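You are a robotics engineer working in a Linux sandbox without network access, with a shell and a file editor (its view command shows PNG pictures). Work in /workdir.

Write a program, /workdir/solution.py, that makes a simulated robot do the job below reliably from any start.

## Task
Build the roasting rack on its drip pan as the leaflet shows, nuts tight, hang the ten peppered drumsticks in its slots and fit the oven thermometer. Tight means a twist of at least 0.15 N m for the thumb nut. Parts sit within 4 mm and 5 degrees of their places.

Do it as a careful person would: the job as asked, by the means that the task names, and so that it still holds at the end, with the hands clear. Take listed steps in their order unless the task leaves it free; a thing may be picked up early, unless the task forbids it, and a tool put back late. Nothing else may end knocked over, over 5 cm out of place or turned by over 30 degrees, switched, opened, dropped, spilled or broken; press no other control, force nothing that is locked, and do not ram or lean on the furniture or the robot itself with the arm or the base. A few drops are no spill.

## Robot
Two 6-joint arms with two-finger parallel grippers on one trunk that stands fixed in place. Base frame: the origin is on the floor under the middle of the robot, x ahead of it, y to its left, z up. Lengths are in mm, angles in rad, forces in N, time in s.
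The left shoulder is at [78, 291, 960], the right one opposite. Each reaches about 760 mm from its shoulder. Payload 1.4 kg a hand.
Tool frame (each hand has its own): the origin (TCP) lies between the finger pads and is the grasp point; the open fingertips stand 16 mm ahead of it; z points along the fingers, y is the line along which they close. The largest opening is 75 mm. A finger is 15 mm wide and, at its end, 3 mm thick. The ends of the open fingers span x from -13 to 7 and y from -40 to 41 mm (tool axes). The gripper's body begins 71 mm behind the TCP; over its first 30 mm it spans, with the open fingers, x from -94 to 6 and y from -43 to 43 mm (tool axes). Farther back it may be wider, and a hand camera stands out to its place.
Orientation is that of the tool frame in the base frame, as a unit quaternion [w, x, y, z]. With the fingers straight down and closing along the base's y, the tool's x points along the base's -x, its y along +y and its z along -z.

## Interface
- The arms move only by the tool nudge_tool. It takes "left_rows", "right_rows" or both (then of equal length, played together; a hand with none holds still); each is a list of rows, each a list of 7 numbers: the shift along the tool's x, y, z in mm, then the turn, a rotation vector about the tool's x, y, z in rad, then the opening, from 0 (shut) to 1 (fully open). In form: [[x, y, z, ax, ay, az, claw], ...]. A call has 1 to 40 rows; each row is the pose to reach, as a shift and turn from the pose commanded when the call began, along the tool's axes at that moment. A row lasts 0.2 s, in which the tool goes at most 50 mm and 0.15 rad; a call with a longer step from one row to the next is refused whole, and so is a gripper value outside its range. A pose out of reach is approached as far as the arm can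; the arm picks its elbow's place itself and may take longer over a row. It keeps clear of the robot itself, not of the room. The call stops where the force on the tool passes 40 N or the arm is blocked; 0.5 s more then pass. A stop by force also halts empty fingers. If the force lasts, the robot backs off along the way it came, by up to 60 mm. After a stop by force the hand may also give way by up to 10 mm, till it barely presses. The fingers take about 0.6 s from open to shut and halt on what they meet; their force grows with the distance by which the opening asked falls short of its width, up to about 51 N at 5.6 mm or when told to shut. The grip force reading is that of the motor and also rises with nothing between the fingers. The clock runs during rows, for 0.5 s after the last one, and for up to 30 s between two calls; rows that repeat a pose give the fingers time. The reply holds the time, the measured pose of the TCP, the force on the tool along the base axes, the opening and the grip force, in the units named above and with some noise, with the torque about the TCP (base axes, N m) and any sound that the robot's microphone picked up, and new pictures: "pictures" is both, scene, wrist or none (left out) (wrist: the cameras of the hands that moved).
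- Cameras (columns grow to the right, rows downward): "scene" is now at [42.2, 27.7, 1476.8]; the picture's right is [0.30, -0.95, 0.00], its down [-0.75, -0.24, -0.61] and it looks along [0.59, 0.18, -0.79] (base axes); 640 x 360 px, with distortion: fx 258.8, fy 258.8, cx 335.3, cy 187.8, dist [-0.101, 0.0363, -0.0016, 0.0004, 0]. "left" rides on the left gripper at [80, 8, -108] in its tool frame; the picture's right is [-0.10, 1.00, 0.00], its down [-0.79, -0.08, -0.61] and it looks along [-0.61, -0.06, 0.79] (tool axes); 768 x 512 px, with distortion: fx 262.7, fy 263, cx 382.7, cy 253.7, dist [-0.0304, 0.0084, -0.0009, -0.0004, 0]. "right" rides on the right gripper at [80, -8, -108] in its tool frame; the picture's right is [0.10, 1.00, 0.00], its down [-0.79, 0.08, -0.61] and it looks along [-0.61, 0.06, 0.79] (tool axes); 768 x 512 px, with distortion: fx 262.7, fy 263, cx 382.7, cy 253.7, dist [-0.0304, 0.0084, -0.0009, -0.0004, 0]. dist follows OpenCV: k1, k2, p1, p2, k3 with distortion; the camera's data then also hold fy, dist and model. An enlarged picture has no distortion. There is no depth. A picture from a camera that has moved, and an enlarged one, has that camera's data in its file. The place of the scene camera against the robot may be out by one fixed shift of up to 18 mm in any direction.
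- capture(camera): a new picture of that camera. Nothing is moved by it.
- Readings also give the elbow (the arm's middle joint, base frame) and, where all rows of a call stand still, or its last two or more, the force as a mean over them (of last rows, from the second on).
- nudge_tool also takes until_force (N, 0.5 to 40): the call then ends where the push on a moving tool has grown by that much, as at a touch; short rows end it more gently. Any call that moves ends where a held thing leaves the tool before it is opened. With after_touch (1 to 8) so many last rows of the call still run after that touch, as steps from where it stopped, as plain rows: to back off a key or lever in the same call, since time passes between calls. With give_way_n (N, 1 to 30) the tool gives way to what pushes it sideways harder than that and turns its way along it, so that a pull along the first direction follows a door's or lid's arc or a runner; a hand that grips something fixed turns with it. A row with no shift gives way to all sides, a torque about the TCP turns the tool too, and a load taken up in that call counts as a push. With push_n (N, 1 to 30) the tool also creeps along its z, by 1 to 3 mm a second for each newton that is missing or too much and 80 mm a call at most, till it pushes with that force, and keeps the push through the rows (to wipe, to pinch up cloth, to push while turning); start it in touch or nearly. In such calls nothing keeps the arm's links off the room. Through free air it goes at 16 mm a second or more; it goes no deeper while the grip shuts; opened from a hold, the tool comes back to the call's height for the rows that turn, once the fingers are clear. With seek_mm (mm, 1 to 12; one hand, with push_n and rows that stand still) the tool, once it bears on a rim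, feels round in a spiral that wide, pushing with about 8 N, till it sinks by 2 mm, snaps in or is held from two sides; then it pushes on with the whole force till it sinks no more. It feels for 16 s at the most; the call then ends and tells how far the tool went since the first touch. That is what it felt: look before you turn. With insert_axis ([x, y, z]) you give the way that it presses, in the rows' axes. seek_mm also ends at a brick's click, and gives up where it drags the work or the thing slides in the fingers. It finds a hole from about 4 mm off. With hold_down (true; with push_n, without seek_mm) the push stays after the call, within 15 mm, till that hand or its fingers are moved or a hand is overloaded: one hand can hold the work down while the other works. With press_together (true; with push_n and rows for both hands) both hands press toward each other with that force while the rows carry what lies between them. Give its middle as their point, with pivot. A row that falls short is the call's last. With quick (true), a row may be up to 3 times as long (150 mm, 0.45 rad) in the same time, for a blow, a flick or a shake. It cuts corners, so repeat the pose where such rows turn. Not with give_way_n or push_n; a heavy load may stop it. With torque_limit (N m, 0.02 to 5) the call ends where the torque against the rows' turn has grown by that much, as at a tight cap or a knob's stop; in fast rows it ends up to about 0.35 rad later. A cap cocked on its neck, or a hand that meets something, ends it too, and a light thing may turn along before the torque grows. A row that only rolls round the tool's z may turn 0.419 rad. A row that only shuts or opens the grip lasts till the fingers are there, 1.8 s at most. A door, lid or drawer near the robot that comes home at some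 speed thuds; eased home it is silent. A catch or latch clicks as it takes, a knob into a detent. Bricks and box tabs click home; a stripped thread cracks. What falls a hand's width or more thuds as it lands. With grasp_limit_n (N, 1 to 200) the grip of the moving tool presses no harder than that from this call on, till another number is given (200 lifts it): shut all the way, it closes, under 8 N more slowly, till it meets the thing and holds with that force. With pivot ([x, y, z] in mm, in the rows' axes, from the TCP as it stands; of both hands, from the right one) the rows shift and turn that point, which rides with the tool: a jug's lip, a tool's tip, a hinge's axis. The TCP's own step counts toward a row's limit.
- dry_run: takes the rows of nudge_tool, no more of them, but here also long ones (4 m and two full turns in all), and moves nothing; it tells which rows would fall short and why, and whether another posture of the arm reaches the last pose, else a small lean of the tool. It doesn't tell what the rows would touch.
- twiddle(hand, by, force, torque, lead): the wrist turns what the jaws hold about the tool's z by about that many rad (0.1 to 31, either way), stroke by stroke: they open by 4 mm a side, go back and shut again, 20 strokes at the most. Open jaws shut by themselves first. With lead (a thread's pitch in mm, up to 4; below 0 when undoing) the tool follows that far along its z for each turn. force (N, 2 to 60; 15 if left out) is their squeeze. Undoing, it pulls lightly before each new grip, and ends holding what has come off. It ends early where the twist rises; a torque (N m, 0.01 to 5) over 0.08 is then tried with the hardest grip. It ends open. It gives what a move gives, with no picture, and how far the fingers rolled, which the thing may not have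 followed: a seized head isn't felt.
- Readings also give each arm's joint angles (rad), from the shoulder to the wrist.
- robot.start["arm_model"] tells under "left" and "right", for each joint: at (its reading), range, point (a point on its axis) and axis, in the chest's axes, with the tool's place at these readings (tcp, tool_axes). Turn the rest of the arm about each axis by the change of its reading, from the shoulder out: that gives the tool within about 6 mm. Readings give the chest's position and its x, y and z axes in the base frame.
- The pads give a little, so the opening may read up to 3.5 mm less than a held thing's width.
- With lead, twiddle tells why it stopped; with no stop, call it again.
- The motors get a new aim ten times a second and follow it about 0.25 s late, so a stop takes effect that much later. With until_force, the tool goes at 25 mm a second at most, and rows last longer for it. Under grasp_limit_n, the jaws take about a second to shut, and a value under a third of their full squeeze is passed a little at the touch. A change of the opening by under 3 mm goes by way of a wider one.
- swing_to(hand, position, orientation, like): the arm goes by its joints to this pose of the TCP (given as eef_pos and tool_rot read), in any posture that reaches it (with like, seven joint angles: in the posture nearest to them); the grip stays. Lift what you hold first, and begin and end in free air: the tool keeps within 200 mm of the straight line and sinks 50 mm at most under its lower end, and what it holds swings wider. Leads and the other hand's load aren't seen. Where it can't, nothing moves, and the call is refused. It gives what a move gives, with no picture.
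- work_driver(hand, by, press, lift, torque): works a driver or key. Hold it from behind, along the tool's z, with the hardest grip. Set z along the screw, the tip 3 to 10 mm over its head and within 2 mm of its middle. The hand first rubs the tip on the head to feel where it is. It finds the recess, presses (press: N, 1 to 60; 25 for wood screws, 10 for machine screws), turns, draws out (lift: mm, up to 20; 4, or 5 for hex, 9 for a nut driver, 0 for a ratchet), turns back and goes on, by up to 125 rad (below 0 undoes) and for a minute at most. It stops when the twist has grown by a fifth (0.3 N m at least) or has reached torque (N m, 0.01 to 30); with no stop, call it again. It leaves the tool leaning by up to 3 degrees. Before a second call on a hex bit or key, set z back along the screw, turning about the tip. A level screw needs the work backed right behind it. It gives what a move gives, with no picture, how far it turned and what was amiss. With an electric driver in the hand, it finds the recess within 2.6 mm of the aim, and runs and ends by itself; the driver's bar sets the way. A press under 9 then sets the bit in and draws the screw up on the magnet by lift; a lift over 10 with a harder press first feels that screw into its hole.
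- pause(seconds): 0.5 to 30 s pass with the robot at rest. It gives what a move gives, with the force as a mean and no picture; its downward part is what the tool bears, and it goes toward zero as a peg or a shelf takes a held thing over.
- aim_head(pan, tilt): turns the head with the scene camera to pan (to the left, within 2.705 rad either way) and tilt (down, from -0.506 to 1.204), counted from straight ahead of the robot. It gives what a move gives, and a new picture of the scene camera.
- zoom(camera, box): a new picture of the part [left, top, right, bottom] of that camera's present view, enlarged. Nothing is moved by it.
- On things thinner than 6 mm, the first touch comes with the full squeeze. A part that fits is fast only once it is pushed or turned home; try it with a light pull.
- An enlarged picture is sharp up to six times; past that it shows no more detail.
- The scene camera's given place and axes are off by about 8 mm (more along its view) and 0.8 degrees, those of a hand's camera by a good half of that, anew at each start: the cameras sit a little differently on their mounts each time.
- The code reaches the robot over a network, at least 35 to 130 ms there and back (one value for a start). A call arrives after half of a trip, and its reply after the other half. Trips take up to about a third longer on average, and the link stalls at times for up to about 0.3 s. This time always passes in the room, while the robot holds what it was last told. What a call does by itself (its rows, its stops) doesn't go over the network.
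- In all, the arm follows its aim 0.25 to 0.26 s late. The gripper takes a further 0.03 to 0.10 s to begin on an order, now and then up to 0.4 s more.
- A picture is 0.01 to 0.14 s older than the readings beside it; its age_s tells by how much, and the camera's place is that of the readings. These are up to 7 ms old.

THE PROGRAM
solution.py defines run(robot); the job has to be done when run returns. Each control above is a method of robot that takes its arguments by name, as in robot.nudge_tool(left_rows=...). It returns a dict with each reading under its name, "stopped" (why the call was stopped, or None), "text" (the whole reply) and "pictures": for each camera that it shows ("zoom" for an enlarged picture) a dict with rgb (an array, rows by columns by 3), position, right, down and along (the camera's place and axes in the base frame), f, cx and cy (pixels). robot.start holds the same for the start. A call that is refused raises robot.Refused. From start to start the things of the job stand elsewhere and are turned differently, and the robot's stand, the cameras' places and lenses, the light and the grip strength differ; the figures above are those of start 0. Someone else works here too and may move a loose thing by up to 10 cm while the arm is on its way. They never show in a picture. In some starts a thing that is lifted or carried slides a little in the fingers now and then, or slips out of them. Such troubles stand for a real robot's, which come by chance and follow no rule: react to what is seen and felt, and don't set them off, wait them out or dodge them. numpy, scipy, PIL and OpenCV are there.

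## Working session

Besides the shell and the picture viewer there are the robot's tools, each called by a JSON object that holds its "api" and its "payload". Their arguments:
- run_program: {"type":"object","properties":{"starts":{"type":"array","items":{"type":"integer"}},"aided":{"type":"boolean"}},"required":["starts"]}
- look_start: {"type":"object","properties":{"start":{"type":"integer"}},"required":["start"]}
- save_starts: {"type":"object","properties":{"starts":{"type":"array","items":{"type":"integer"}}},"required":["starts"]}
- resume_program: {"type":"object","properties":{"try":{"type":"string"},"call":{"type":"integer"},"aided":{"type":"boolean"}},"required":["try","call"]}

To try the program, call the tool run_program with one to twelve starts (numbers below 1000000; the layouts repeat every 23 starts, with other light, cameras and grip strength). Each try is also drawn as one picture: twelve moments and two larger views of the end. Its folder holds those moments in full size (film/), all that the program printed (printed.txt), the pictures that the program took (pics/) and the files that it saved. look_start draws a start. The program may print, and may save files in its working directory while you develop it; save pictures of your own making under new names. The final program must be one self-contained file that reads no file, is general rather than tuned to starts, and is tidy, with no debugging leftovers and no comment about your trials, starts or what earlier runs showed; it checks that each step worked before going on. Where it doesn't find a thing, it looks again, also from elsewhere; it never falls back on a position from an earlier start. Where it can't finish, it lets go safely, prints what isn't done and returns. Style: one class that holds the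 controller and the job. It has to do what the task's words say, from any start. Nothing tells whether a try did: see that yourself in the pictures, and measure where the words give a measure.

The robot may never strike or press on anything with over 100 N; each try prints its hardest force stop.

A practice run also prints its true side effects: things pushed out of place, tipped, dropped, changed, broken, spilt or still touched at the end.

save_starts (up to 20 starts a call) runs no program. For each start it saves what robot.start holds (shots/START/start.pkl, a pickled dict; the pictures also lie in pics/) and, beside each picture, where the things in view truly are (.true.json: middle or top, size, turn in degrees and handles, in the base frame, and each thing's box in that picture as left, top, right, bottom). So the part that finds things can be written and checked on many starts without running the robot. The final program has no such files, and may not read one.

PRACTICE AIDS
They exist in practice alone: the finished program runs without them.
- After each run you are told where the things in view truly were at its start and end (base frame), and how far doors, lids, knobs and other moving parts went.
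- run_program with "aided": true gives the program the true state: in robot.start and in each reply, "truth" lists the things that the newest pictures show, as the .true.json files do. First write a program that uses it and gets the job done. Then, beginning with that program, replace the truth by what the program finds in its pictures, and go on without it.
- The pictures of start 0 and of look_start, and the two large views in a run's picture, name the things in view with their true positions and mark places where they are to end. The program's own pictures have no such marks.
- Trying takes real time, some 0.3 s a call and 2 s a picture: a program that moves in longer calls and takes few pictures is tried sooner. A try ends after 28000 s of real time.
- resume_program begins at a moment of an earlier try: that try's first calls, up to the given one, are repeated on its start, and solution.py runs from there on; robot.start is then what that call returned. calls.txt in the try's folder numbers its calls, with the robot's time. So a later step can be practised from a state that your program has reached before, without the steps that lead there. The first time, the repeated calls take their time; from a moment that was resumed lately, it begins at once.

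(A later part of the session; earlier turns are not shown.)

```bash
cd /workdir/src; cat c_parts.py d_arm.py
```

```text
# The parts. Each has its z axis along its length, pointing up once it is fitted.

def leg_edges(eye, step):
    corners = np.array([[1, 1], [-1, 1], [-1, -1], [1, -1]]) * LEG_HALF
    edges = [line_edges((*corner, 0), (*corner, LEG_LENGTH), int(30 / step) + 2) for corner in corners
             if ((eye[:2] - corner) * corner > 0).any()]
    for z, shows in ((0, eye[2] < 0), (LEG_LENGTH, eye[2] > LEG_LENGTH)):
        end = rectangle_edges((0, 0, z), (LEG_HALF, LEG_HALF), step)
        edges.append(end[faces(eye, end) | shows])
    tip = LEG_LENGTH + STUD_LENGTH
    stud = turned_edges(((LEG_LENGTH + 2, 2.9), (tip, 2.9)), eye, step, ((tip, 2.9),))
    return np.vstack(edges + [stud])


def turned_edges(profile, eye, step, rings):
    """What shows from the eye of a turned shape: the outline of its (height, radius) profile, and these rings."""
    heights, radii = np.array(profile, float).T
    edges = [np.zeros((0, 6))] + [ring_edges((0, 0, z), radius, int(6 * radius / step) + 4) for z, radius in rings]
    for (low, inner), (high, outer) in zip(profile, profile[1:]):
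        cosine = (inner + (eye[2] - low) * (outer - inner) / max(high - low, 1e-3)) / max(np.hypot(*eye[:2]), 1e-3)
        if high - low > 1 and abs(cosine) < 1:
            for angle in np.arctan2(eye[1], eye[0]) + np.array([-1, 1]) * np.arccos(cosine):
                outward = np.array([np.cos(angle), np.sin(angle), 0])
                edges.append(line_edges(inner * outward + low * UP, outer * outward + high * UP, int((high - low) / step) + 1))
    edges = np.vstack(edges)
    sight = eye - edges[:, :3]
    passed = edges[:, None, :3] + (sight / np.linalg.norm(sight, axis=1)[:, None])[:, None] * np.geomspace(1.5, 110, 22)[:, None]
    width = np.interp(passed[..., 2], heights, radii, left=0, right=0)
    hidden = (np.hypot(passed[..., 0], passed[..., 1]) < width - 0.3) & (passed[..., 2] < heights[-1] - 0.1)
    edges = edges[~hidden.any(1)]
    # Edges that fall together in the picture count once.
    across = unit(np.cross(eye, UP + 1e-3))
    cells = edges[:, :3] @ np.c_[across, np.cross(across, unit(eye))] // (0.8 * step)
    return edges[np.unique(cells @ [1, 1000], return_index=True)[1]]


def turned(profile, rings, flatness=1.0):
    """The outline function of a turned shape, which may be flattened along its x axis."""
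    sizes = np.array([flatness, 1, 1])
    return lambda eye, step: turned_edges(profile, eye / sizes, step, rings) * np.tile(sizes, 2)


def plate_edges(eye, step):
    outline = plate_outline(3 * step)
    boss = turned_edges(((0, BOSS_RADIUS), (BOSS_HEIGHT, BOSS_RADIUS)), eye, step, ((BOSS_HEIGHT, BOSS_RADIUS),))
    return np.vstack([outline[~faces(eye, outline)], boss] + [ring_edges((*corner, 0), 4, 10) for corner in CORNERS])


def socket_edges(eye, step):
    return np.vstack([rectangle_edges((0, 0, 0), (half, half), step) for half in (10.5, 6.6)])


def best_guess(random, sight, tips, misses):
    """The change of a part's place that is most likely to let its tips in, after they were stopped at these offsets.

    The place is least sure along the line of sight."""
    if not misses:
        return np.zeros(6)
    along = unit(sight * [1, 1, 0])
    spread = np.array([np.r_[1.0 * along, 0, 0, 0], np.r_[0.65 * np.cross(UP, along), 0, 0, 0], [0, 0, 0, 0, 0, 0.003]])
    changes = random.normal(size=(1500, 3)) * random.choice([1, 1, 2.2], (1500, 1)) @ spread
    offsets = changes[:, None, :2] + changes[:, None, 5:] * np.cross(UP, tips)[:, :2]

    def chances(tried):
        return 0.85 * np.exp(-np.linalg.norm(offsets - tried[:, None], axis=-1).max(-1) ** 4)

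    return changes[np.argmax(chances(offsets[:300]) @ np.prod(1 - chances(np.array(misses)), 0))]


def grey(colour):
    return (colour[..., 1] > 0.85 * colour[..., 0]) & (colour[..., 2] > 0.85 * colour[..., 1])


def pale(colour):
    bright = colour[..., 1] > 0.6 * np.percentile(colour[..., 1], 99)
    return bright & (colour[..., 1] > 0.75 * colour[..., 0]) & (colour[..., 2] > 0.73 * colour[..., 1])


def red(colour):
    return (colour[..., 1] < 0.75 * colour[..., 0]) & (colour[..., 2] > 0.8 * colour[..., 1])


def holds_on(solids, grips, spins=(0,)):
    """Ways to hold a part, as tool poses in its frame, in runs of leans from 0 to 350 degrees.

    A grip is: which solid, the height on the axis, the width there, how far ahead of the TCP it lies, a cost,
    and the degrees by which the jaws are tilted toward the part's axis, if they are."""
    rows, about, lean = grid(np.arange(len(grips)), np.array(spins) * DEG, np.arange(0, 360, 10) * DEG)
    solid, height, width, depth, cost, tilt = np.array([(*grip, 0)[:6] for grip in grips], float)[rows].T
    tools = frame(height[:, None] * UP, spin(0, tilt * DEG) @ pointing(about, lean)) @ frame(-depth[:, None] * UP)
    for k, tool in enumerate(tools):
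        balls = gripper_balls("left", width[k] + 3)
        others = [box(frame((0, 0, z)), half, radius) for j, (z, half, radius) in enumerate(solids) if j != solid[k]]
        own = [box(frame((0, 0, z)), half, radius) for z, half, radius in solids]
        centres = placed(tool, balls[:, :3])
        gaps = np.where(balls[:, 2] < -60, distances(centres, own) - 4, distances(centres, others)) - balls[:, 3]
        cost[k] += np.inf if gaps.min() < 2 else 0
    return Record(tools=tools, heights=height, widths=width, costs=cost)


def planned(part, hold, tool, end, place, final):
    """A move: a part is taken at a tool pose and brought, at another, to a place. The holds of both hands are counted through."""
    holds = part.kind.holds
    hand, hold = divmod(hold, len(holds.costs))
    return Record(part=part, hand=HANDS[hand], height=holds.heights[hold], width=holds.widths[hold],
                  tool=tool, end=end, place=place, final=final)


def kind_of(name, solids, grips=((0, 0, 0, 0, 0),), spins=(0,), **traits):
    usual = dict(count=1, alike=24, landmark=0, squeeze=200, lift=40, depth=16, hover=16, tolerance=4, on_top=True, plain=0.33)
    return Record(name=name, solids=solids, holds=holds_on(solids, grips, spins), **{**usual, **traits})


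# outline: its edges as seen from a place. solids: swollen boxes (height of the middle, half sizes, swelling).
# tint: a colour that makes up the share 'tinted' within reach of the height 'middle' on its axis; busy: the reach
# within which it shows edges. rests: the tilts, in degrees, at which it can lie, with the height of that middle and
# the headings that look different; wobble: how far off such a tilt it may be. alike: into how many like sectors a
# turn about its axis falls. landmark: one in how many of its edges helps to place a camera while it is loose.
# squeeze and lift: the force and the height with which it is picked up.
# depth: how far it slips into its place; mouth: the edges of what it slips into or over; hover: the gap from which
# it is lined up. doubt: the spread of its pose once it is in its place; tolerance: how far off that it may be seen;
# on_top: whether only what shows of it over the plate counts there; plain: the least score with which it shows.
LEG = kind_of("leg", count=4, outline=leg_edges, solids=((75, (6, 6, 75), 0.5), (156, (0, 0, 7), 2)),
              tint=grey, middle=148, reach=6, tinted=0.2, busy=5, landmark=1,
              rests=((0, 148, range(0, 90, 15)), (90, 6, range(0, 360, 5))), wobble=0.008, alike=4,
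              grips=((0, 115, 12, 6, 0), (0, 100, 12, 11, 0.5), (0, 85, 12, 11, 1)), weight=0.15, lift=72,
              depth=SOCKET_TOP - PAN_FLOOR, mouth=socket_edges, hover=38, doubt=(2, 2, 3, 0.008, 0.008, 0.02), tolerance=7,
              on_top=False, plain=0.2)
# The hand's camera has to see a held leg's foot.
LEG.holds.costs += np.clip(np.arccos(unit(inverse(LEG.holds.tools)[:, :3, 3] - CAMERA_PLACE) @ CAMERA_AXIS) / DEG - 34, 0, 6) ** 2 / 4
PLATE = kind_of("plate", outline=plate_edges, solids=((-1.5, (156, 68, 0), 2), (12, (0, 0, 4), 12)),
                tint=grey, middle=0, reach=60, tinted=0.75, busy=8, landmark=1,
                rests=((0, 14, range(0, 180, 3)),), wobble=0.008, alike=2,
                grips=((1, 16, 24, 6, 0),), spins=range(0, 180, 45), weight=0.8, doubt=(0.7, 0.7, 2, 0.012, 0.012, 0.005))
NUT = kind_of("nut", count=4, solids=((7.5, (4, 4, 0), 8),),
              outline=turned(((0, 7.9), (5.6, 7.9), (5.6, 11.9), (14, 11.9), (14.8, 11)), ((0, 3.25), (0, 7.9), (5.7, 11.9), (14.8, 10.95), (14.8, 3.25))),
              middle=10, rests=((0, 10, [0]), (90, 12, range(0, 360, 20)), (180, 5, [0]), (57.5, 12.2, range(0, 360, 15))), wobble=0.04,
              grips=((0, 10, 24, 9, 0), (0, 10, 24, 11.5, 1.2), (0, 10, 24, 14, 3), (0, 7.5, 15, 9, 4, 90), (0, 7.5, 15, 9, 4, -90)),
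              weight=0.03, depth=6.7, mouth=turned(((-13, 2.85), (-1, 2.85), (0, 2.2)), ((-13, 4), (0, 2.2))),
              doubt=(0.7, 0.7, 3, 0.003, 0.003, 0.01))
DRUMSTICK = kind_of("drumstick", count=10,
                    outline=turned(((-114, 8), (-108, 16.7), (-98, 21.4), (-86, 23.4), (-74, 22.2), (-62, 18.7), (-48, 14), (-34, 9.5),
                                    (-22, 7.4), (-8, 6.9), (-1, 7), (0, 11), (3.5, 14.2), (11.7, 14.2), (16, 10.5)),
                                   ((-114, 8), (0, 11), (16, 10.5)), 0.855),
                    solids=((8, (4, 4, 0), 9), (-20, (0, 0, 16), 7), (-55, (0, 0, 5), 15), (-86, (0, 0, 5), 22)),
                    tint=pale, middle=-80, reach=12, tinted=0.5, busy=16, landmark=5,
                    rests=((93, 18.5, range(0, 360, 6)),), wobble=0.008,
                    grips=[(0, KNUCKLE, 28, 8, abs(tilt) / 9, tilt) for tilt in (0, 15, -15)], weight=0.1, squeeze=4.5, lift=6,
                    doubt=(2, 7, 0.4, 0.012, 0.012, 0.25), tolerance=2.8, plain=0.27)
# A drumstick has least far to swing in the fingers if its thick end lies on the camera's side.
DRUMSTICK.holds.costs += 8 * (DRUMSTICK.holds.tools[:, 2, 0] > 0)
THERMOMETER = kind_of("thermometer", solids=((33, (0, 0, 31), 2.5), (73, (13, 13, 0), 7)),
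                      outline=turned(((0, 0.5), (4, 2), (66, 2), (68, 22), (80, 22)), ((68, 22), (80, 22))),
                      tint=grey, middle=73, reach=22, tinted=0.05, busy=14,
                      rests=((72, 23, range(0, 360, 8)), (90, 22, range(0, 360, 8)), (180, 7, [0]), (63, 28, range(0, 360, 8)),
                             (160, 13, range(0, 360, 30))), wobble=0.05,
                      grips=((1, 74, 44, 6, 0), (1, 74, 44, 12, 0.8), (0, 55, 4, 12, 2), (0, 45, 4, 9, 0.5), (0, 25, 4, 9, 1),
                             (0, 8, 4, 11, 3), (0, 8, 4, 11, 6, 20), (0, 8, 4, 11, 6, -20)),
                      weight=0.04, lift=80,
                      depth=STEM_LENGTH, mouth=turned(((-BOSS_HEIGHT, BOSS_RADIUS), (0, BOSS_RADIUS)), ((0, BOSS_RADIUS), (0, 2.6))),
                      hover=14, doubt=(0.8, 0.8, 2.5, 0.02, 0.02, 0.01))
POST = kind_of("post", outline=turned(((0, 12), (70, 12)), ((70, 12), (70, 3.5))), solids=((32, (3, 3, 28), 10),),
               tint=red, middle=68, reach=8, tinted=0.3, busy=8, landmark=3, rests=((0, 68, [0]),), wobble=0.005)

# The leaflet's steps: each part with its place on the pan.
STEPS = ([(LEG, frame((*corner, PAN_FLOOR))) for corner in CORNERS] + [(PLATE, frame((0, 0, PLATE_TOP)))]
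         + [(NUT, frame((*corner, PLATE_TOP))) for corner in CORNERS]
         + [(DRUMSTICK, frame((x, y, PLATE_TOP), spin(2, np.pi / 2))) for y in (SLOT_SEAT, -SLOT_SEAT) for x in SLOTS]
         + [(THERMOMETER, frame((0, 0, PLATE_TOP + BOSS_HEIGHT - STEM_LENGTH)))])


def part_at(kind, pose, fitted=False):
    return Record(kind=kind, pose=pose, fitted=fitted, tight=False, allowance=0)


def resting_spread(kind):
    return np.diag([3.5, 3.5, {"nut": 2.5, "drumstick": 0.5}.get(kind.name, 1), kind.wobble, kind.wobble, 0.07]) ** 2


def part_edges(kind, pose, eye, step):
    return edges_at(pose, kind.outline(placed(inverse(pose), [eye])[0], step))


def part_boxes(kind, pose):
    return [box(pose @ frame((0, 0, z)), half, radius) for z, half, radius in kind.solids]


def part_balls(kind, pose):
    balls = []
    for z, half, radius in kind.solids:
        slim = max(half[:2]) < 8
        spans = [np.zeros(1) if slim and axis < 2 else np.linspace(-size, size, int(np.ceil(size / (6 if slim else 14))) + 1)
                 for axis, size in enumerate(half)]
        centres = placed(pose, np.array(grid(*spans)).T + z * UP)
        balls.append(np.c_[centres, np.full(len(centres), radius + slim * 1.2 * half[0])])
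    return np.vstack(balls)


def surroundings(kind, pose, margin):
    """Points that enclose a part, with a margin."""
    balls = part_balls(kind, pose)
    return (balls[:, None, :3] + np.vstack([np.eye(3), -np.eye(3)]) * (balls[:, None, 3:] + margin)).reshape(-1, 3)


def knuckle_of(poses):
    return poses[..., :3, 3] + KNUCKLE * poses[..., :3, 2]


def hanging(knuckles, across):
    """The poses of drumsticks that swing down from their knuckles about these axes."""
    forward = unit(np.cross(across, UP))
    axes = np.stack([forward, across, np.cross(forward, across)], -1)
    return frame(knuckles - KNUCKLE * axes[..., 2], axes)


def swung(view, pose):
    """A held drumstick's pose in the tool frame, swung and shifted between the pads to where the view shows it."""
    swing, aside, slip = grid(np.arange(-48, 49, 3) * DEG, np.arange(-12, 13, 3) * DEG, np.arange(-6, 7, 3))
    knuckles = knuckle_of(pose) + slip[:, None] * np.cross((0, 1, 0), CAMERA_AXIS)
    poses = frame(knuckles, spin(0, aside) @ spin(1, swing) @ pose[:3, :3]) @ frame(-KNUCKLE * UP)
    scores = pose_scores(view, edge_field(view.soft, 2.5), DRUMSTICK, poses)
    return poses[np.argmax(scores - 0.06 * np.hypot(swing, 2 * aside) - 0.004 * np.abs(slip))]


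def knuckle_holds(knuckles, headings, leans):
    return frame(knuckles, pointing(headings, leans)) @ frame((0, 0, -8))


def nut_holds(nut, headings, lean):
    """Tool poses round an upright nut, at which the fingertips stay just above its underside."""
    return frame(nut[:3, 3] + (5 + 7 * np.cos(lean) + 8 * np.sin(lean)) * UP, pointing(headings, lean)) @ frame((2, 0, -9))


def middle_of(kind, poses):
    return poses[..., :3, 3] + kind.middle * poses[..., :3, 2]


def posed(kind, middles, axes):
    return frame(middles - kind.middle * axes[..., 2], axes)


def moved_about_middle(kind, pose, change):
    return posed(kind, middle_of(kind, pose) + change[..., :3], turn(change[..., 3:]) @ pose[..., :3, :3])


def rested(kind, pose):
    """The pose, tilted about its middle to the nearest way of resting."""
    tilt = np.arccos(np.clip(pose[2, 2], -1, 1))
    nearest = min((rest[0] * DEG for rest in kind.rests), key=lambda rest: abs(rest - tilt))
    return moved_about_middle(kind, pose, np.r_[0, 0, 0, (nearest - tilt) * unit(np.cross(UP, pose[:3, 2]))])


def pose_scores(view, field, kind, poses, step=5):
    """How well the part, at each of these poses, explains edges in the view."""
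    eyes = ((view.pose[:3, 3] - poses[:, :3, 3])[:, None] @ poses[:, :3, :3])[:, 0]
< truncated lines 257-431 >
...                               source=None, lifted=None) for hand in HANDS}
        self.note(robot.start)
        for hand, arm in self.arms.items():
            arm.command = arm.read
            arm.mount = inverse(arm.read) @ camera_pose(robot.start["pictures"][hand])

    # The arms' readings, and where the arms truly are

    def call(self, control, **arguments):
        return self.note(getattr(self.robot, control)(**arguments))

    def note(self, reply):
        for hand, arm in self.arms.items():
            if hand + "_eef_pos" in reply:
                axes = Rotation.from_quat(np.roll(reply[hand + "_tool_rot"], -1)).as_matrix()
                arm.read = frame(reply[hand + "_eef_pos"], axes)
                arm.width = reply[hand + "_gripper_width"]
                arm.force, arm.torque = np.array(reply[hand + "_ft_force"]), np.array(reply[hand + "_wrist_torque"])
        return reply

    def load(self, hand):
        part = self.arms[hand].part
        return 0.0 if part is None else part.kind.weight

    def held(self, hand, tools=None):
        """The held part's pose, now or at these tool poses."""
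        arm = self.arms[hand]
        tools = self.tool(hand) if tools is None else tools
        return hanging(knuckle_of(tools @ arm.hold), tools[..., :3, 1]) if arm.part.kind is DRUMSTICK else tools @ arm.hold

    def motor_joints(self, hand):
        return joints_for(shifted(self.arms[hand].read, -SHOULDER[hand]))

    def lead(self, hand):
        """How far each joint's command is ahead of the joint."""
        return joints_for(shifted(self.arms[hand].command, -SHOULDER[hand])) - self.motor_joints(hand)

    def joint_errors(self, hand, joints, lead, errors=None):
        errors = self.arms[hand].errors if errors is None else errors
        offset, sag, slack, lag, passing = errors[:30].reshape(5, 6)
        torques = gravity_torques(joints, self.load(hand))
        return offset + passing + sag * torques + slack * np.tanh(torques / 0.1) + lag * np.tanh(lead / 0.003)

    def joints(self, hand, errors=None):
        joints = self.motor_joints(hand)
        return joints + self.joint_errors(hand, joints, self.lead(hand), errors)

    def shoulder(self, hand, errors=None):
        errors = self.arms[hand].errors if errors is None else errors
        return inverse(self.site) @ frame(SHOULDER[hand] + errors[SHOULDER_SHIFT])

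    def tool(self, hand, errors=None):
        return self.shoulder(hand, errors) @ link_frames(self.joints(hand, errors))[-1]

    def camera(self, hand, errors=None):
        errors = self.arms[hand].errors if errors is None else errors
        return self.tool(hand, errors) @ nudged(self.arms[hand].mount, errors[MOUNT])

    def solve(self, hand, poses):
        return joints_for(inverse(self.shoulder(hand)) @ poses)

    def margin(self, hand, joints):
        return np.minimum(joint_margin(joints), joint_margin(joints - self.arms[hand].errors[:6]))

    def reachable(self, hand, way):
        """A way from where the tool is, as far as the arm can follow it."""
        margins = self.margin(hand, self.solve(hand, way))
        return way[np.cumprod(margins >= min(0.02, margins[0])).astype(bool)]

    # Planning

    def boxes(self, skip=()):
        """The things around, without the fixtures of these names and without these parts."""
        boxes = [each for name, group in self.obstacles.items() if name not in skip for each in group]
        for part in self.parts:
            if part.pose is not None and not any(part is other for other in skip):
                boxes += part_boxes(part.kind, part.pose)
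        return boxes

    def clearance(self, hand, joints, boxes, opening, graded=False):
        """For each set of joint angles: the least gap between the boxes and the arm with its load.

        Graded, the load is left out, and a gap counts for less the farther it is from the fingertips."""
        frames, part = self.shoulder(hand) @ np.array(link_frames(joints)), self.arms[hand].part
        groups = [(frames[link], balls) for link, balls in ARM_BALLS + ((6, gripper_balls(hand, opening)),)]
        if part is not None and not graded:
            groups.append((self.held(hand, frames[6]), part_balls(part.kind, np.eye(4))))
        centres = np.concatenate([placed(poses, balls[:, :3]) for poses, balls in groups], -2)
        gaps = distances(centres, boxes) - np.concatenate([balls[:, 3] for _, balls in groups])
        if graded:
            gaps /= 1 + np.minimum(np.linalg.norm(centres - placed(frames[6], [(0, 0, 12)]), axis=-1), 200) / 70
        return gaps.min(-1)

    def strain(self, hand, ways, boxes, opening, least=2.0):
        """How tight each way, a stack of tool poses, is for the arm; infinite where it cannot be taken.

        A way that begins near a pose at which the arm has just met with trouble counts as tighter."""
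        joints = self.solve(hand, ways)
        margin = self.margin(hand, joints).min(-1)
        room = np.where(margin > 0.07, 8.0, -1)
        for k in range(ways.shape[1]):
            left = np.flatnonzero(room > least)
            for some in np.array_split(left, len(left) // 500 + 1) if len(left) else ():
                room[some] = np.minimum(room[some], self.clearance(hand, joints[some, k], boxes, opening, graded=True))
        awkward = 0.25 * np.abs(joints[:, 0, 4:]).sum(1) + 2 * np.exp(-np.maximum(margin, 0) / 0.12)
        for pose in self.arms[hand].spurned:
            awkward += 4 * np.exp(-((((ways[:, 0] - pose) / [0.4, 0.4, 0.4, 150]) ** 2).sum((1, 2))))
        return np.where(room > least, 6 / np.maximum(room, 0.5) + awkward, np.inf)

    def route(self, hand, goal, gap=16):
        """Corner points, as joint angles, of a way to the goal that keeps this gap, or a narrow one if it must."""
        lever = np.array([450, 450, 400, 250, 170, 110])
        ends = np.array([self.joints(hand), goal])
        around = self.boxes(), max(self.arms[hand].opening, self.arms[hand].width)
        tightness = self.clearance(hand, ends, *around) - 1.5

        def free(joints):
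            away = np.linalg.norm((joints[:, None] - ends) * lever, axis=2)
            return self.clearance(hand, joints, *around) > np.minimum(gap, (tightness + gap / 270 * away).min(1))

        def passable(a, b):
            return free(np.linspace(a, b, int(np.linalg.norm((b - a) * lever) / 18) + 3)).all()

        if passable(*ends):
            return ends
        scatter = self.random.normal(size=(400, 6)) * self.random.choice([40, 80, 160], (400, 1)) / lever
        nodes = ends[0] + (ends[1] - ends[0]) * np.clip(self.random.uniform(-0.4, 1.4, (400, 1)), 0, 1) + scatter
        tools = link_frames(np.linspace(*ends, 5))[-1]
        lifts = np.array([(back, up) for back in (0, 50) for up in (25, 50, 90, 130, 170, 220)])
        lifted = shifted(tools[:, None], lifts[:, 1:] * UP - lifts[:, :1] * tools[:, None, :3, 2])
        nodes = np.vstack([joints_for(lifted.reshape(-1, 4, 4)), nodes])
        nodes = nodes[self.margin(hand, nodes) > 0.07]
        nodes = np.vstack([ends, nodes[free(nodes)]])
        lengths = np.linalg.norm((nodes[:, None] - nodes) * lever, axis=2) + 40
        checked = set()
        for _ in range(400):
            previous = dijkstra(lengths, indices=1, return_predecessors=True)[1]
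            way = [0]
            while way[-1] > 1 or len(way) == 1:
                way.append(previous[way[-1]])
            if way[-1] != 1:
                break
            for a, b in zip(way, way[1:]):
                if (a, b) not in checked and not passable(nodes[a], nodes[b]):
                    lengths[a, b] = lengths[b, a] = np.inf
                    break
                checked.add((a, b))
            else:
                return nodes[way]
        if gap > 6:
            return self.route(hand, goal, 6)
        raise Trouble("no free way for the %s arm" % hand)

    # Moving

    def send(self, hand, commands, **options):
        """Plays commanded tool poses, given in the base frame."""
        arm = self.arms[hand]
        limit = np.array([48, 0.145]) * (3 if options.get("quick") else 1)
        poses = [arm.command]
        for pose in commands:
            step = np.linalg.norm(difference(pose, poses[-1]).reshape(2, 3), axis=1)
            poses.extend(between(poses[-1], pose, int((step / limit).max()) + 1))
        poses = np.array(poses[1:])
        while len(poses):
            relative = inverse(arm.command) @ poses[:40]
            turns = turn_of(relative[:, :3, :3])
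            count = np.argmax(np.r_[np.linalg.norm(turns, axis=1) > 2.8, True])
            rows = np.c_[relative[:, :3, 3], turns, np.full(len(turns), arm.opening / FULL_OPENING)][:count]
            reply = self.call("nudge_tool", **{hand + "_rows": rows.tolist()}, **options)
            arm.command, poses = poses[count - 1], poses[count:]
            if reply["stopped"] or "short" in reply["text"]:
                arm.command, arm.in_step = arm.read, False
                raise Trouble("the %s arm was stopped: %s" % (hand, reply["stopped"] or "it cannot get there"))

    def follow(self, hand, path, learn=0.3, opening=None, onward=False, **options):
        """Goes along true joint angles, leading each joint by its friction and its errors, and learns a share of its miss.

        An opening is set first. Onward, a joint is only turned round where the path itself turns it."""
        arm, load = self.arms[hand], self.load(hand)
        if np.isnan(path).any():
            raise Trouble("a way leaves the %s arm's reach" % hand)
        if not arm.in_step:
            self.get_in_step(hand)
        start = last = path[0] if onward else self.joints(hand)
        directions = []
        for joints in path:
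            moving = np.abs(joints - last) > 4e-4
            arm.direction, last = np.where(moving, np.sign(joints - last), arm.direction), np.where(moving, joints, last)
            directions.append(arm.direction)
        directions = np.array(directions)
        motors = path - self.joint_errors(hand, path - arm.errors[:6], directions)
        motors += directions * friction_play(gravity_torques(motors, load)) + load_lead(motors, load)
        motors += np.where(directions > 0, arm.trim[1], arm.trim[0])
        commands = list(shifted(link_frames(motors)[-1], SHOULDER[hand]))
        if opening not in (None, arm.opening):
            arm.opening, commands = opening, [arm.command] + commands
        self.send(hand, commands, **options)
        if learn and arm.in_step:
            miss = np.clip(path[-1] - self.joints(hand), -0.02, 0.02) * (np.abs(path - start).max(0) > 4e-4)
            arm.trim[(arm.direction > 0).astype(int), np.arange(6)] += learn * miss
            arm.trim = np.clip(arm.trim, -0.03, 0.03)

    def get_in_step(self, hand):
        """After a stop the commanded pose is unknown; this sets it anew."""
        arm = self.arms[hand]
        joints, sign = self.motor_joints(hand), MIRROR[hand]
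        like = [sign * joints[0], joints[1], 0, joints[2], joints[3], sign * joints[4] + np.pi / 2, sign * joints[5]]
        pose = arm.read
        try:
            self.call("swing_to", hand=hand, position=pose[:3, 3].tolist(), like=[float(v) for v in like],
                      orientation=np.roll(Rotation.from_matrix(pose[:3, :3]).as_quat(), 1).tolist())
            arm.command, arm.in_step = pose, True
        except self.robot.Refused:
            arm.in_step = False

    def travel(self, hand, goal, pace=1.0):
        """Takes the tool to a pose, or the arm to joint angles, through free air."""
        goal = goal if goal.ndim == 1 else self.solve(hand, goal)
        if self.margin(hand, goal) < 0.01:
            raise Trouble("a pose is out of the %s arm's reach" % hand)
        self.arms[hand].aim = self.shoulder(hand) @ link_frames(goal)[-1]
        corners, path = self.route(hand, goal), []
        for a, b in zip(corners, corners[1:]):
            tools = link_frames(np.linspace(a, b, 9))[-1]
            steps = np.array([np.linalg.norm(difference(*pair).reshape(2, 3), axis=1) for pair in zip(tools, tools[1:])])
            path.extend(a + (b - a) * eased(int(8 * (steps / [44, 0.13]).max() / pace) + 1)[:, None])
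        self.follow(hand, np.array(path + path[-1:]))

    def glide(self, hand, goal):
        """Goes along a straight line if that is free, which keeps the jaws level."""
        joints = self.solve(hand, between(self.tool(hand), goal, 16))
        if self.margin(hand, joints).min() > 0.03 and self.clearance(hand, joints, self.boxes(), self.arms[hand].width).min() > 2:
            self.slide(hand, goal, step=24)
        else:
            self.travel(hand, goal, pace=0.6)

    def slide(self, hand, goal, step=12.0, learn=0.3):
        """Takes the tool along a straight line."""
        start = self.tool(hand)
        length, angle = np.linalg.norm(difference(goal, start).reshape(2, 3), axis=1)
        path = self.solve(hand, between(start, goal, int(max(length, angle * 300) / step) + 1))
        if self.margin(hand, path)[-1] < 0:
            raise Trouble("a line leaves the %s arm's reach" % hand)
        self.follow(hand, np.vstack([path[0] + 0.7 * (self.joints(hand) - path[0]), path]), learn)

    def settle(self, hand, goal, tolerance, tips=((0, 0, 10),), tries=3, height=1.0):
        """Creeps down to a pose, each joint from one side only, until these points of the tool are where the goal has them."""
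        end, above = self.solve(hand, shifted(goal, np.array([[0], [5]]) * UP))
        sides = np.where(np.abs(above - end) < 1e-5, -self.arms[hand].direction, np.sign(above - end))
        path = end + sides * np.maximum(np.abs(above - end), 0.007) * np.r_[1, np.linspace(1, 0, 9)][:, None]
        for _ in range(tries):
            self.follow(hand, path, learn=0.7)
            if np.linalg.norm((placed(goal, tips) - placed(self.tool(hand), tips)) * [1, 1, height], axis=1).max() < tolerance:
                break

    def plumb(self, hand, tool, start, end, step=2.5):
        """Goes straight down or up from one height over a tool pose to another."""
        heights = np.linspace(start, end, int(abs(end - start) / step) + 2)
        self.follow(hand, self.solve(hand, shifted(tool, heights[:, None] * UP)), learn=0, onward=True)

    def set_jaws(self, hand, opening, force=None):
        """Opens the jaws to a width, or shuts them with a force; returns the width that they reach."""
        arm = self.arms[hand]
        arm.opening = float(np.clip(opening, 0, FULL_OPENING))
        self.send(hand, [arm.command], **({} if force is None else {"grasp_limit_n": force}))
        return arm.width

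    def park(self, but=None):
        """Takes the arms out of the way, but for one."""
        for hand in HANDS:
            resting = np.array([-MIRROR[hand] * 1.1, -0.1, 1.55, 1.1, 0, 0])
            if hand != but and np.abs(self.joints(hand) - resting).max() > 0.15:
                self.travel(hand, resting)
```

```bash
cd /workdir/src; sed -n 250,414p c_parts.py; sed -n 1,22p d_arm.py
```

```text
    nearest = min((rest[0] * DEG for rest in kind.rests), key=lambda rest: abs(rest - tilt))
    return moved_about_middle(kind, pose, np.r_[0, 0, 0, (nearest - tilt) * unit(np.cross(UP, pose[:3, 2]))])


def pose_scores(view, field, kind, poses, step=5):
    """How well the part, at each of these poses, explains edges in the view."""
    eyes = ((view.pose[:3, 3] - poses[:, :3, 3])[:, None] @ poses[:, :3, :3])[:, 0]
    sectors = np.round(5 * eyes / np.linalg.norm(eyes, axis=1)[:, None]) @ [1, 16, 256]
    scores = np.zeros(len(poses))
    for sector in np.unique(sectors):
        group = sectors == sector
        scores[group] = edge_scores(view, field, edges_at(poses[group], kind.outline(eyes[group].mean(0), step)))
    return scores


def fit_part(views, kind, pose, spread, boxes=(), reaches=(5, 3, 2)):
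    """Fits a part's pose, of which the spread is given about its middle, to its edges in the views."""
    outlines = {}
    for view in views:
        edges = kind.outline(placed(inverse(pose), [view.pose[:3, 3]])[0], 2.5)
        outlines[id(view)] = edges[in_sight(view.pose[:3, 3], placed(pose, edges[:, :3]), boxes)]
    fit = fit_edges(views, lambda change, view: edges_at(moved_about_middle(kind, pose, change), outlines[id(view)]), spread, reaches)
    fit.pose = moved_about_middle(kind, pose, fit.values)
    return fit


def apart(kind, poses, scores, gap, most):
    """The best poses, no two of which are alike."""
    ends = np.hstack([middle_of(kind, poses), 30 * poses[:, :3, 2]])
    chosen, scores = [], scores.copy()
    while len(chosen) < most and scores.max(initial=-1) > 0:
        chosen.append(np.argmax(scores))
        scores[np.linalg.norm(ends - ends[chosen[-1]], axis=1) < gap] = -1
    return poses[chosen]


def search(view, kind, spots, rests, random, most):
    """Parts that rest in these ways at any of these spots on the ground, as fits, the best first."""
    if not len(spots):
        return []
    scale = view.focal / np.median(np.linalg.norm(spots - view.pose[:3, 3], axis=1))
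    if kind is NUT:
        return search_nuts(view, spots, scale, random, most + 2)
    field, shown = edge_field(view.soft, max(1, 0.9 * scale)), view.mask == 0
    tinted = cv2.GaussianBlur((kind.tint(view.soft + 4) & shown).astype(np.float32), (0, 0), kind.reach * scale / 2)
    busy = cv2.GaussianBlur(np.linalg.norm(field, axis=2) * shown, (0, 0), kind.busy * scale)
    likely = ((tinted > kind.tinted) & (busy > 0.03 + 0.5 / kind.busy)).astype(np.uint8)
    poses = []
    for tilt, height, headings in rests:
        pixels = project(view, spots + height * UP)
        middles = spots[(sample(likely, pixels) > 0) & in_view(view, pixels)] + height * UP
        poses += [posed(kind, middles, spin(2, heading * DEG) @ spin(1, tilt * DEG)) for heading in headings]
    poses = np.concatenate(poses)
    if not len(poses):
        return []
    poses = apart(kind, poses, pose_scores(view, edge_field(view.soft, 2 * scale), kind, poses, 9), 14, 6 * most + 24)
    for size in (1, 0.5):
        tried = moved_about_middle(kind, poses[:, None], size * random.normal(size=(len(poses), 40, 6)) * [2, 2, 0, 0, 0, 0.05])
        scores = pose_scores(view, field, kind, tried.reshape(-1, 4, 4)).reshape(-1, 40)
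        poses = tried[np.arange(len(poses)), scores.argmax(1)]
    fits = [fit_part([view], kind, pose, resting_spread(kind), (), (3, 2, 2)) for pose in apart(kind, poses, scores.max(1), 10, 2 * most + 6)]
    for fit in fits:
        fit.score = pose_scores(view, field, kind, fit.pose[None], 2.5)[0]
    return sorted(fits, key=lambda fit: -fit.score)


def search_nuts(view, spots, scale, random, most):
    """The same for nuts, at a scale in pixels per mm. Each patch of brass is tried in every way of resting."""
    brass = cv2.GaussianBlur(np.clip(np.log((view.soft[..., 1] + 3) / (view.soft[..., 2] + 3)), 0.3, 1.3), (0, 0), 0.5 * scale)
    rough, fine = edge_field(np.float32(40 * scale) * brass[..., None], scale), edge_field(view.soft * np.float32(max(1, scale / 3)), max(1, scale / 2))
    pixels = project(view, spots + 9 * UP)
    patches = sample(cv2.GaussianBlur(brass, (0, 0), 5 * scale) - cv2.GaussianBlur(brass, (0, 0), 14 * scale), pixels) * in_view(view, pixels)
    fits = []
    while len(fits) < most and patches.max() > 0.06:
        away = np.linalg.norm(pixels - pixels[patches.argmax()], axis=1) / scale
        near = spots[np.argsort(away)[:min(200, (away < 11).sum())]]
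        poses = np.array([posed(NUT, near + height * UP, spin(2, heading * DEG) @ spin(1, tilt * DEG))
                          for tilt, height, headings in NUT.rests for heading in headings])
        for field, size in ((rough, 0.8), (fine, 0.4), (fine, 0)):
            scores = pose_scores(view, field, NUT, poses.reshape(-1, 4, 4), 2.5).reshape(poses.shape[:2])
            poses = poses[np.arange(len(poses)), scores.argmax(1)]
            poses = moved_about_middle(NUT, poses[:, None], size * random.normal(size=(len(poses), 60, 6)) * [2, 2, 0, 0, 0, 0.12])
        tried = [fit_part([view], NUT, pose, resting_spread(NUT)) for pose in poses[np.argsort(-scores.max(1))[:14], 0]]
        for fit in tried:
            fit.score = pose_scores(view, fine, NUT, fit.pose[None], 2.5)[0] + patches.max() - 0.2
        fits.append(max(tried, key=lambda fit: fit.score + fit.share))
        patches[away < 17] = 0
    return sorted(fits, key=lambda fit: -fit.score)


def refit(view, kind, pose, spread, boxes, random):
    """Fits a part that should be near a pose, also if it is some way off."""
    fit = fit_part([view], kind, pose, spread, boxes)
    for stages in (((2, 3), (0.8, 2), (0.4, 1.2)), ((5, 5), (2, 3), (0.8, 2), (0.4, 1.2))):
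        if fit.share < 0.85:
            changes = np.zeros((1, 6))
            for size, blur in stages:
                changes = changes[random.integers(len(changes), size=800)] + size * random.multivariate_normal(np.zeros(6), spread, 800)
                scores = pose_scores(view, edge_field(view.soft, blur * view.scale), kind, moved_about_middle(kind, pose, changes))
                changes = changes[np.argsort(-scores)[:20]]
            second = fit_part([view], kind, moved_about_middle(kind, pose, changes[0]), 2 * spread, boxes, (4, 3, 2))
            oddness = np.sqrt(changes[0] @ np.linalg.solve(spread, changes[0]))
            fit = second if second.share > fit.share + 0.04 + 0.018 * oddness else fit
    return fit


def fit_in_place(view, kind, pose, boxes, random):
    """Fits a part that should be in its place on the rack; the fit also has a score of how plainly it shows."""
    eye, doubt = view.pose[:3, 3], np.array(kind.doubt)

    def shown(at):
        edges = part_edges(kind, at, eye, 2)
        return edges[in_sight(eye, edges[:, :3], boxes) & (edges[:, 2] > PLATE_TOP - 2 if kind.on_top else True)]

    edges, shifts = shown(pose), random.uniform(-3, 3, (1500, 3)) * doubt[:3]
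    if len(edges) < 12:
        return Record(pose=pose, score=0)
    for blur in (1.4, 0.7):
        field = edge_field(view.soft, blur * view.scale)
        scores = edge_scores(view, field, edges_at(frame(shifts), edges[::len(edges) // 150 + 1])) - 0.003 * np.linalg.norm(shifts, axis=1)
        best = shifts[np.argsort(-scores)[:20]]
        shifts = best[random.integers(20, size=400)] + random.normal(size=(400, 3)) * np.minimum(doubt[:3] / 2, 1)
    fit = fit_part([view], kind, shifted(pose, best[0]), np.minimum(doubt, 2), boxes, (3, 2, 2))
    fit.score = edge_scores(view, field, shown(fit.pose)[None])[0]
    if kind is DRUMSTICK:
        # The knuckle is lighter than the plate between the slots.
        spots = placed(fit.pose, ring_edges((0, 0, 14), 7, 24)[:, :3]), np.array(grid(pose[0, 3] + np.array([-27, 27]), pose[1, 3] * np.linspace(0.4, 1.3, 9), [PLATE_TOP])).T
        knuckle, plate = (np.median(sample(view.soft, project(view, each))[:, 1]) for each in spots)
        fit.score *= knuckle > 1.08 * plate
    return fit


def traced_to_foot(view, hold):
    """A held leg's pose, turned between the pads till its foot lies where its near face is first seen to end."""
    edges = part_edges(LEG, hold, view.pose[:3, 3], 0.6)
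    across = (np.abs(edges[:, 4]) > 0.7) & (np.abs(edges[:, 1] - hold[1, 3]) < 4)
    foot = edges[across & (np.abs(placed(inverse(hold), edges[:, :3])[:, 2]) < 0.1), :3]
    if not len(foot):
        return hold
    turns = frame((0, 0, 8), spin(1, np.arange(-0.13, 0.1, 0.002))) @ frame((0, 0, -8))
    colours = sample(view.soft, project(view, placed(turns, foot))).mean(1)
    steps = colours[9:-3] - colours[3:-9]
    sudden = np.flatnonzero(np.linalg.norm(2 * steps - colours[12:] + colours[:-12], axis=1) > 5.5)
    if not len(sudden):
        return hold
    return turns[6 + sudden[0] + np.argmax(np.linalg.norm(steps[sudden[0]:sudden[0] + 14], axis=1))] @ hold


def find_leaflet(view):
    """The pose of the leaflet, a grey card that leans back on the yellow wood behind the mat."""
    x, y, yaw = grid(np.arange(195, 300, 4), np.arange(-120, 121, 4), np.arange(-21, 22, 1.5) * DEG)
    poses = frame(np.c_[x, y, np.full(len(x), TABLE_TOP + 2)], spin(2, yaw) @ spin(1, -60 * DEG))
    field = edge_field(np.log(view.soft + 10) @ np.float32([[150], [0], [-150]]), 1.5)
    return poses[np.argmax(edge_scores(view, field, edges_at(poses, rectangle_edges((148, 0, 0), (148, 210), 30))))]


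def finger_boxes(opening):
    """The fingers, in the tool frame."""
    return [block((back, side * (opening / 2 + 1) - (side < 0) * thick, low), (7, side * (opening / 2 + 1) + (side > 0) * thick, high))
            for side in (-1, 1) for low, high, back, thick in ((0, 15, -12, 3), (-15, 0, -25, 6), (-40, -15, -45, 12))]


RACK = corners_of((-170, -95, PAN_FLOOR), (170, 95, PLATE_TOP + 20))
UNSEEN = ("ground", "pan", "leaflet", "robot", "unexplored")
FIXTURES = UNSEEN + ("holders", "sockets")

class Trouble(Exception):
    """A step that did not work."""


class RackBuilder:
    def __init__(self, robot):
        self.robot, self.troubles = robot, (Trouble, robot.Refused)
        self.random = np.random.default_rng(1)
        self.site = self.mat = self.leaflet = self.head_error = np.eye(4)
        self.gains = {camera: np.ones(3) for camera in HANDS + ("scene",)}
        self.obstacles = {}
        self.parts, self.holders, self.vain_spots = [], [], []
        self.arms = {hand: Record(errors=ERROR_PRIOR[0].copy(), covariance=np.diag(ERROR_PRIOR[1] ** 2),
                                  opening=FULL_OPENING, direction=np.zeros(6), trim=np.zeros((2, 6)), seen_at=None,
                                  in_step=True, aim=np.eye(4), spurned=[], part=None, hold=None, grip_width=None,
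                                  source=None, lifted=None) for hand in HANDS}
        self.note(robot.start)
        for hand, arm in self.arms.items():
            arm.command = arm.read
            arm.mount = inverse(arm.read) @ camera_pose(robot.start["pictures"][hand])
```

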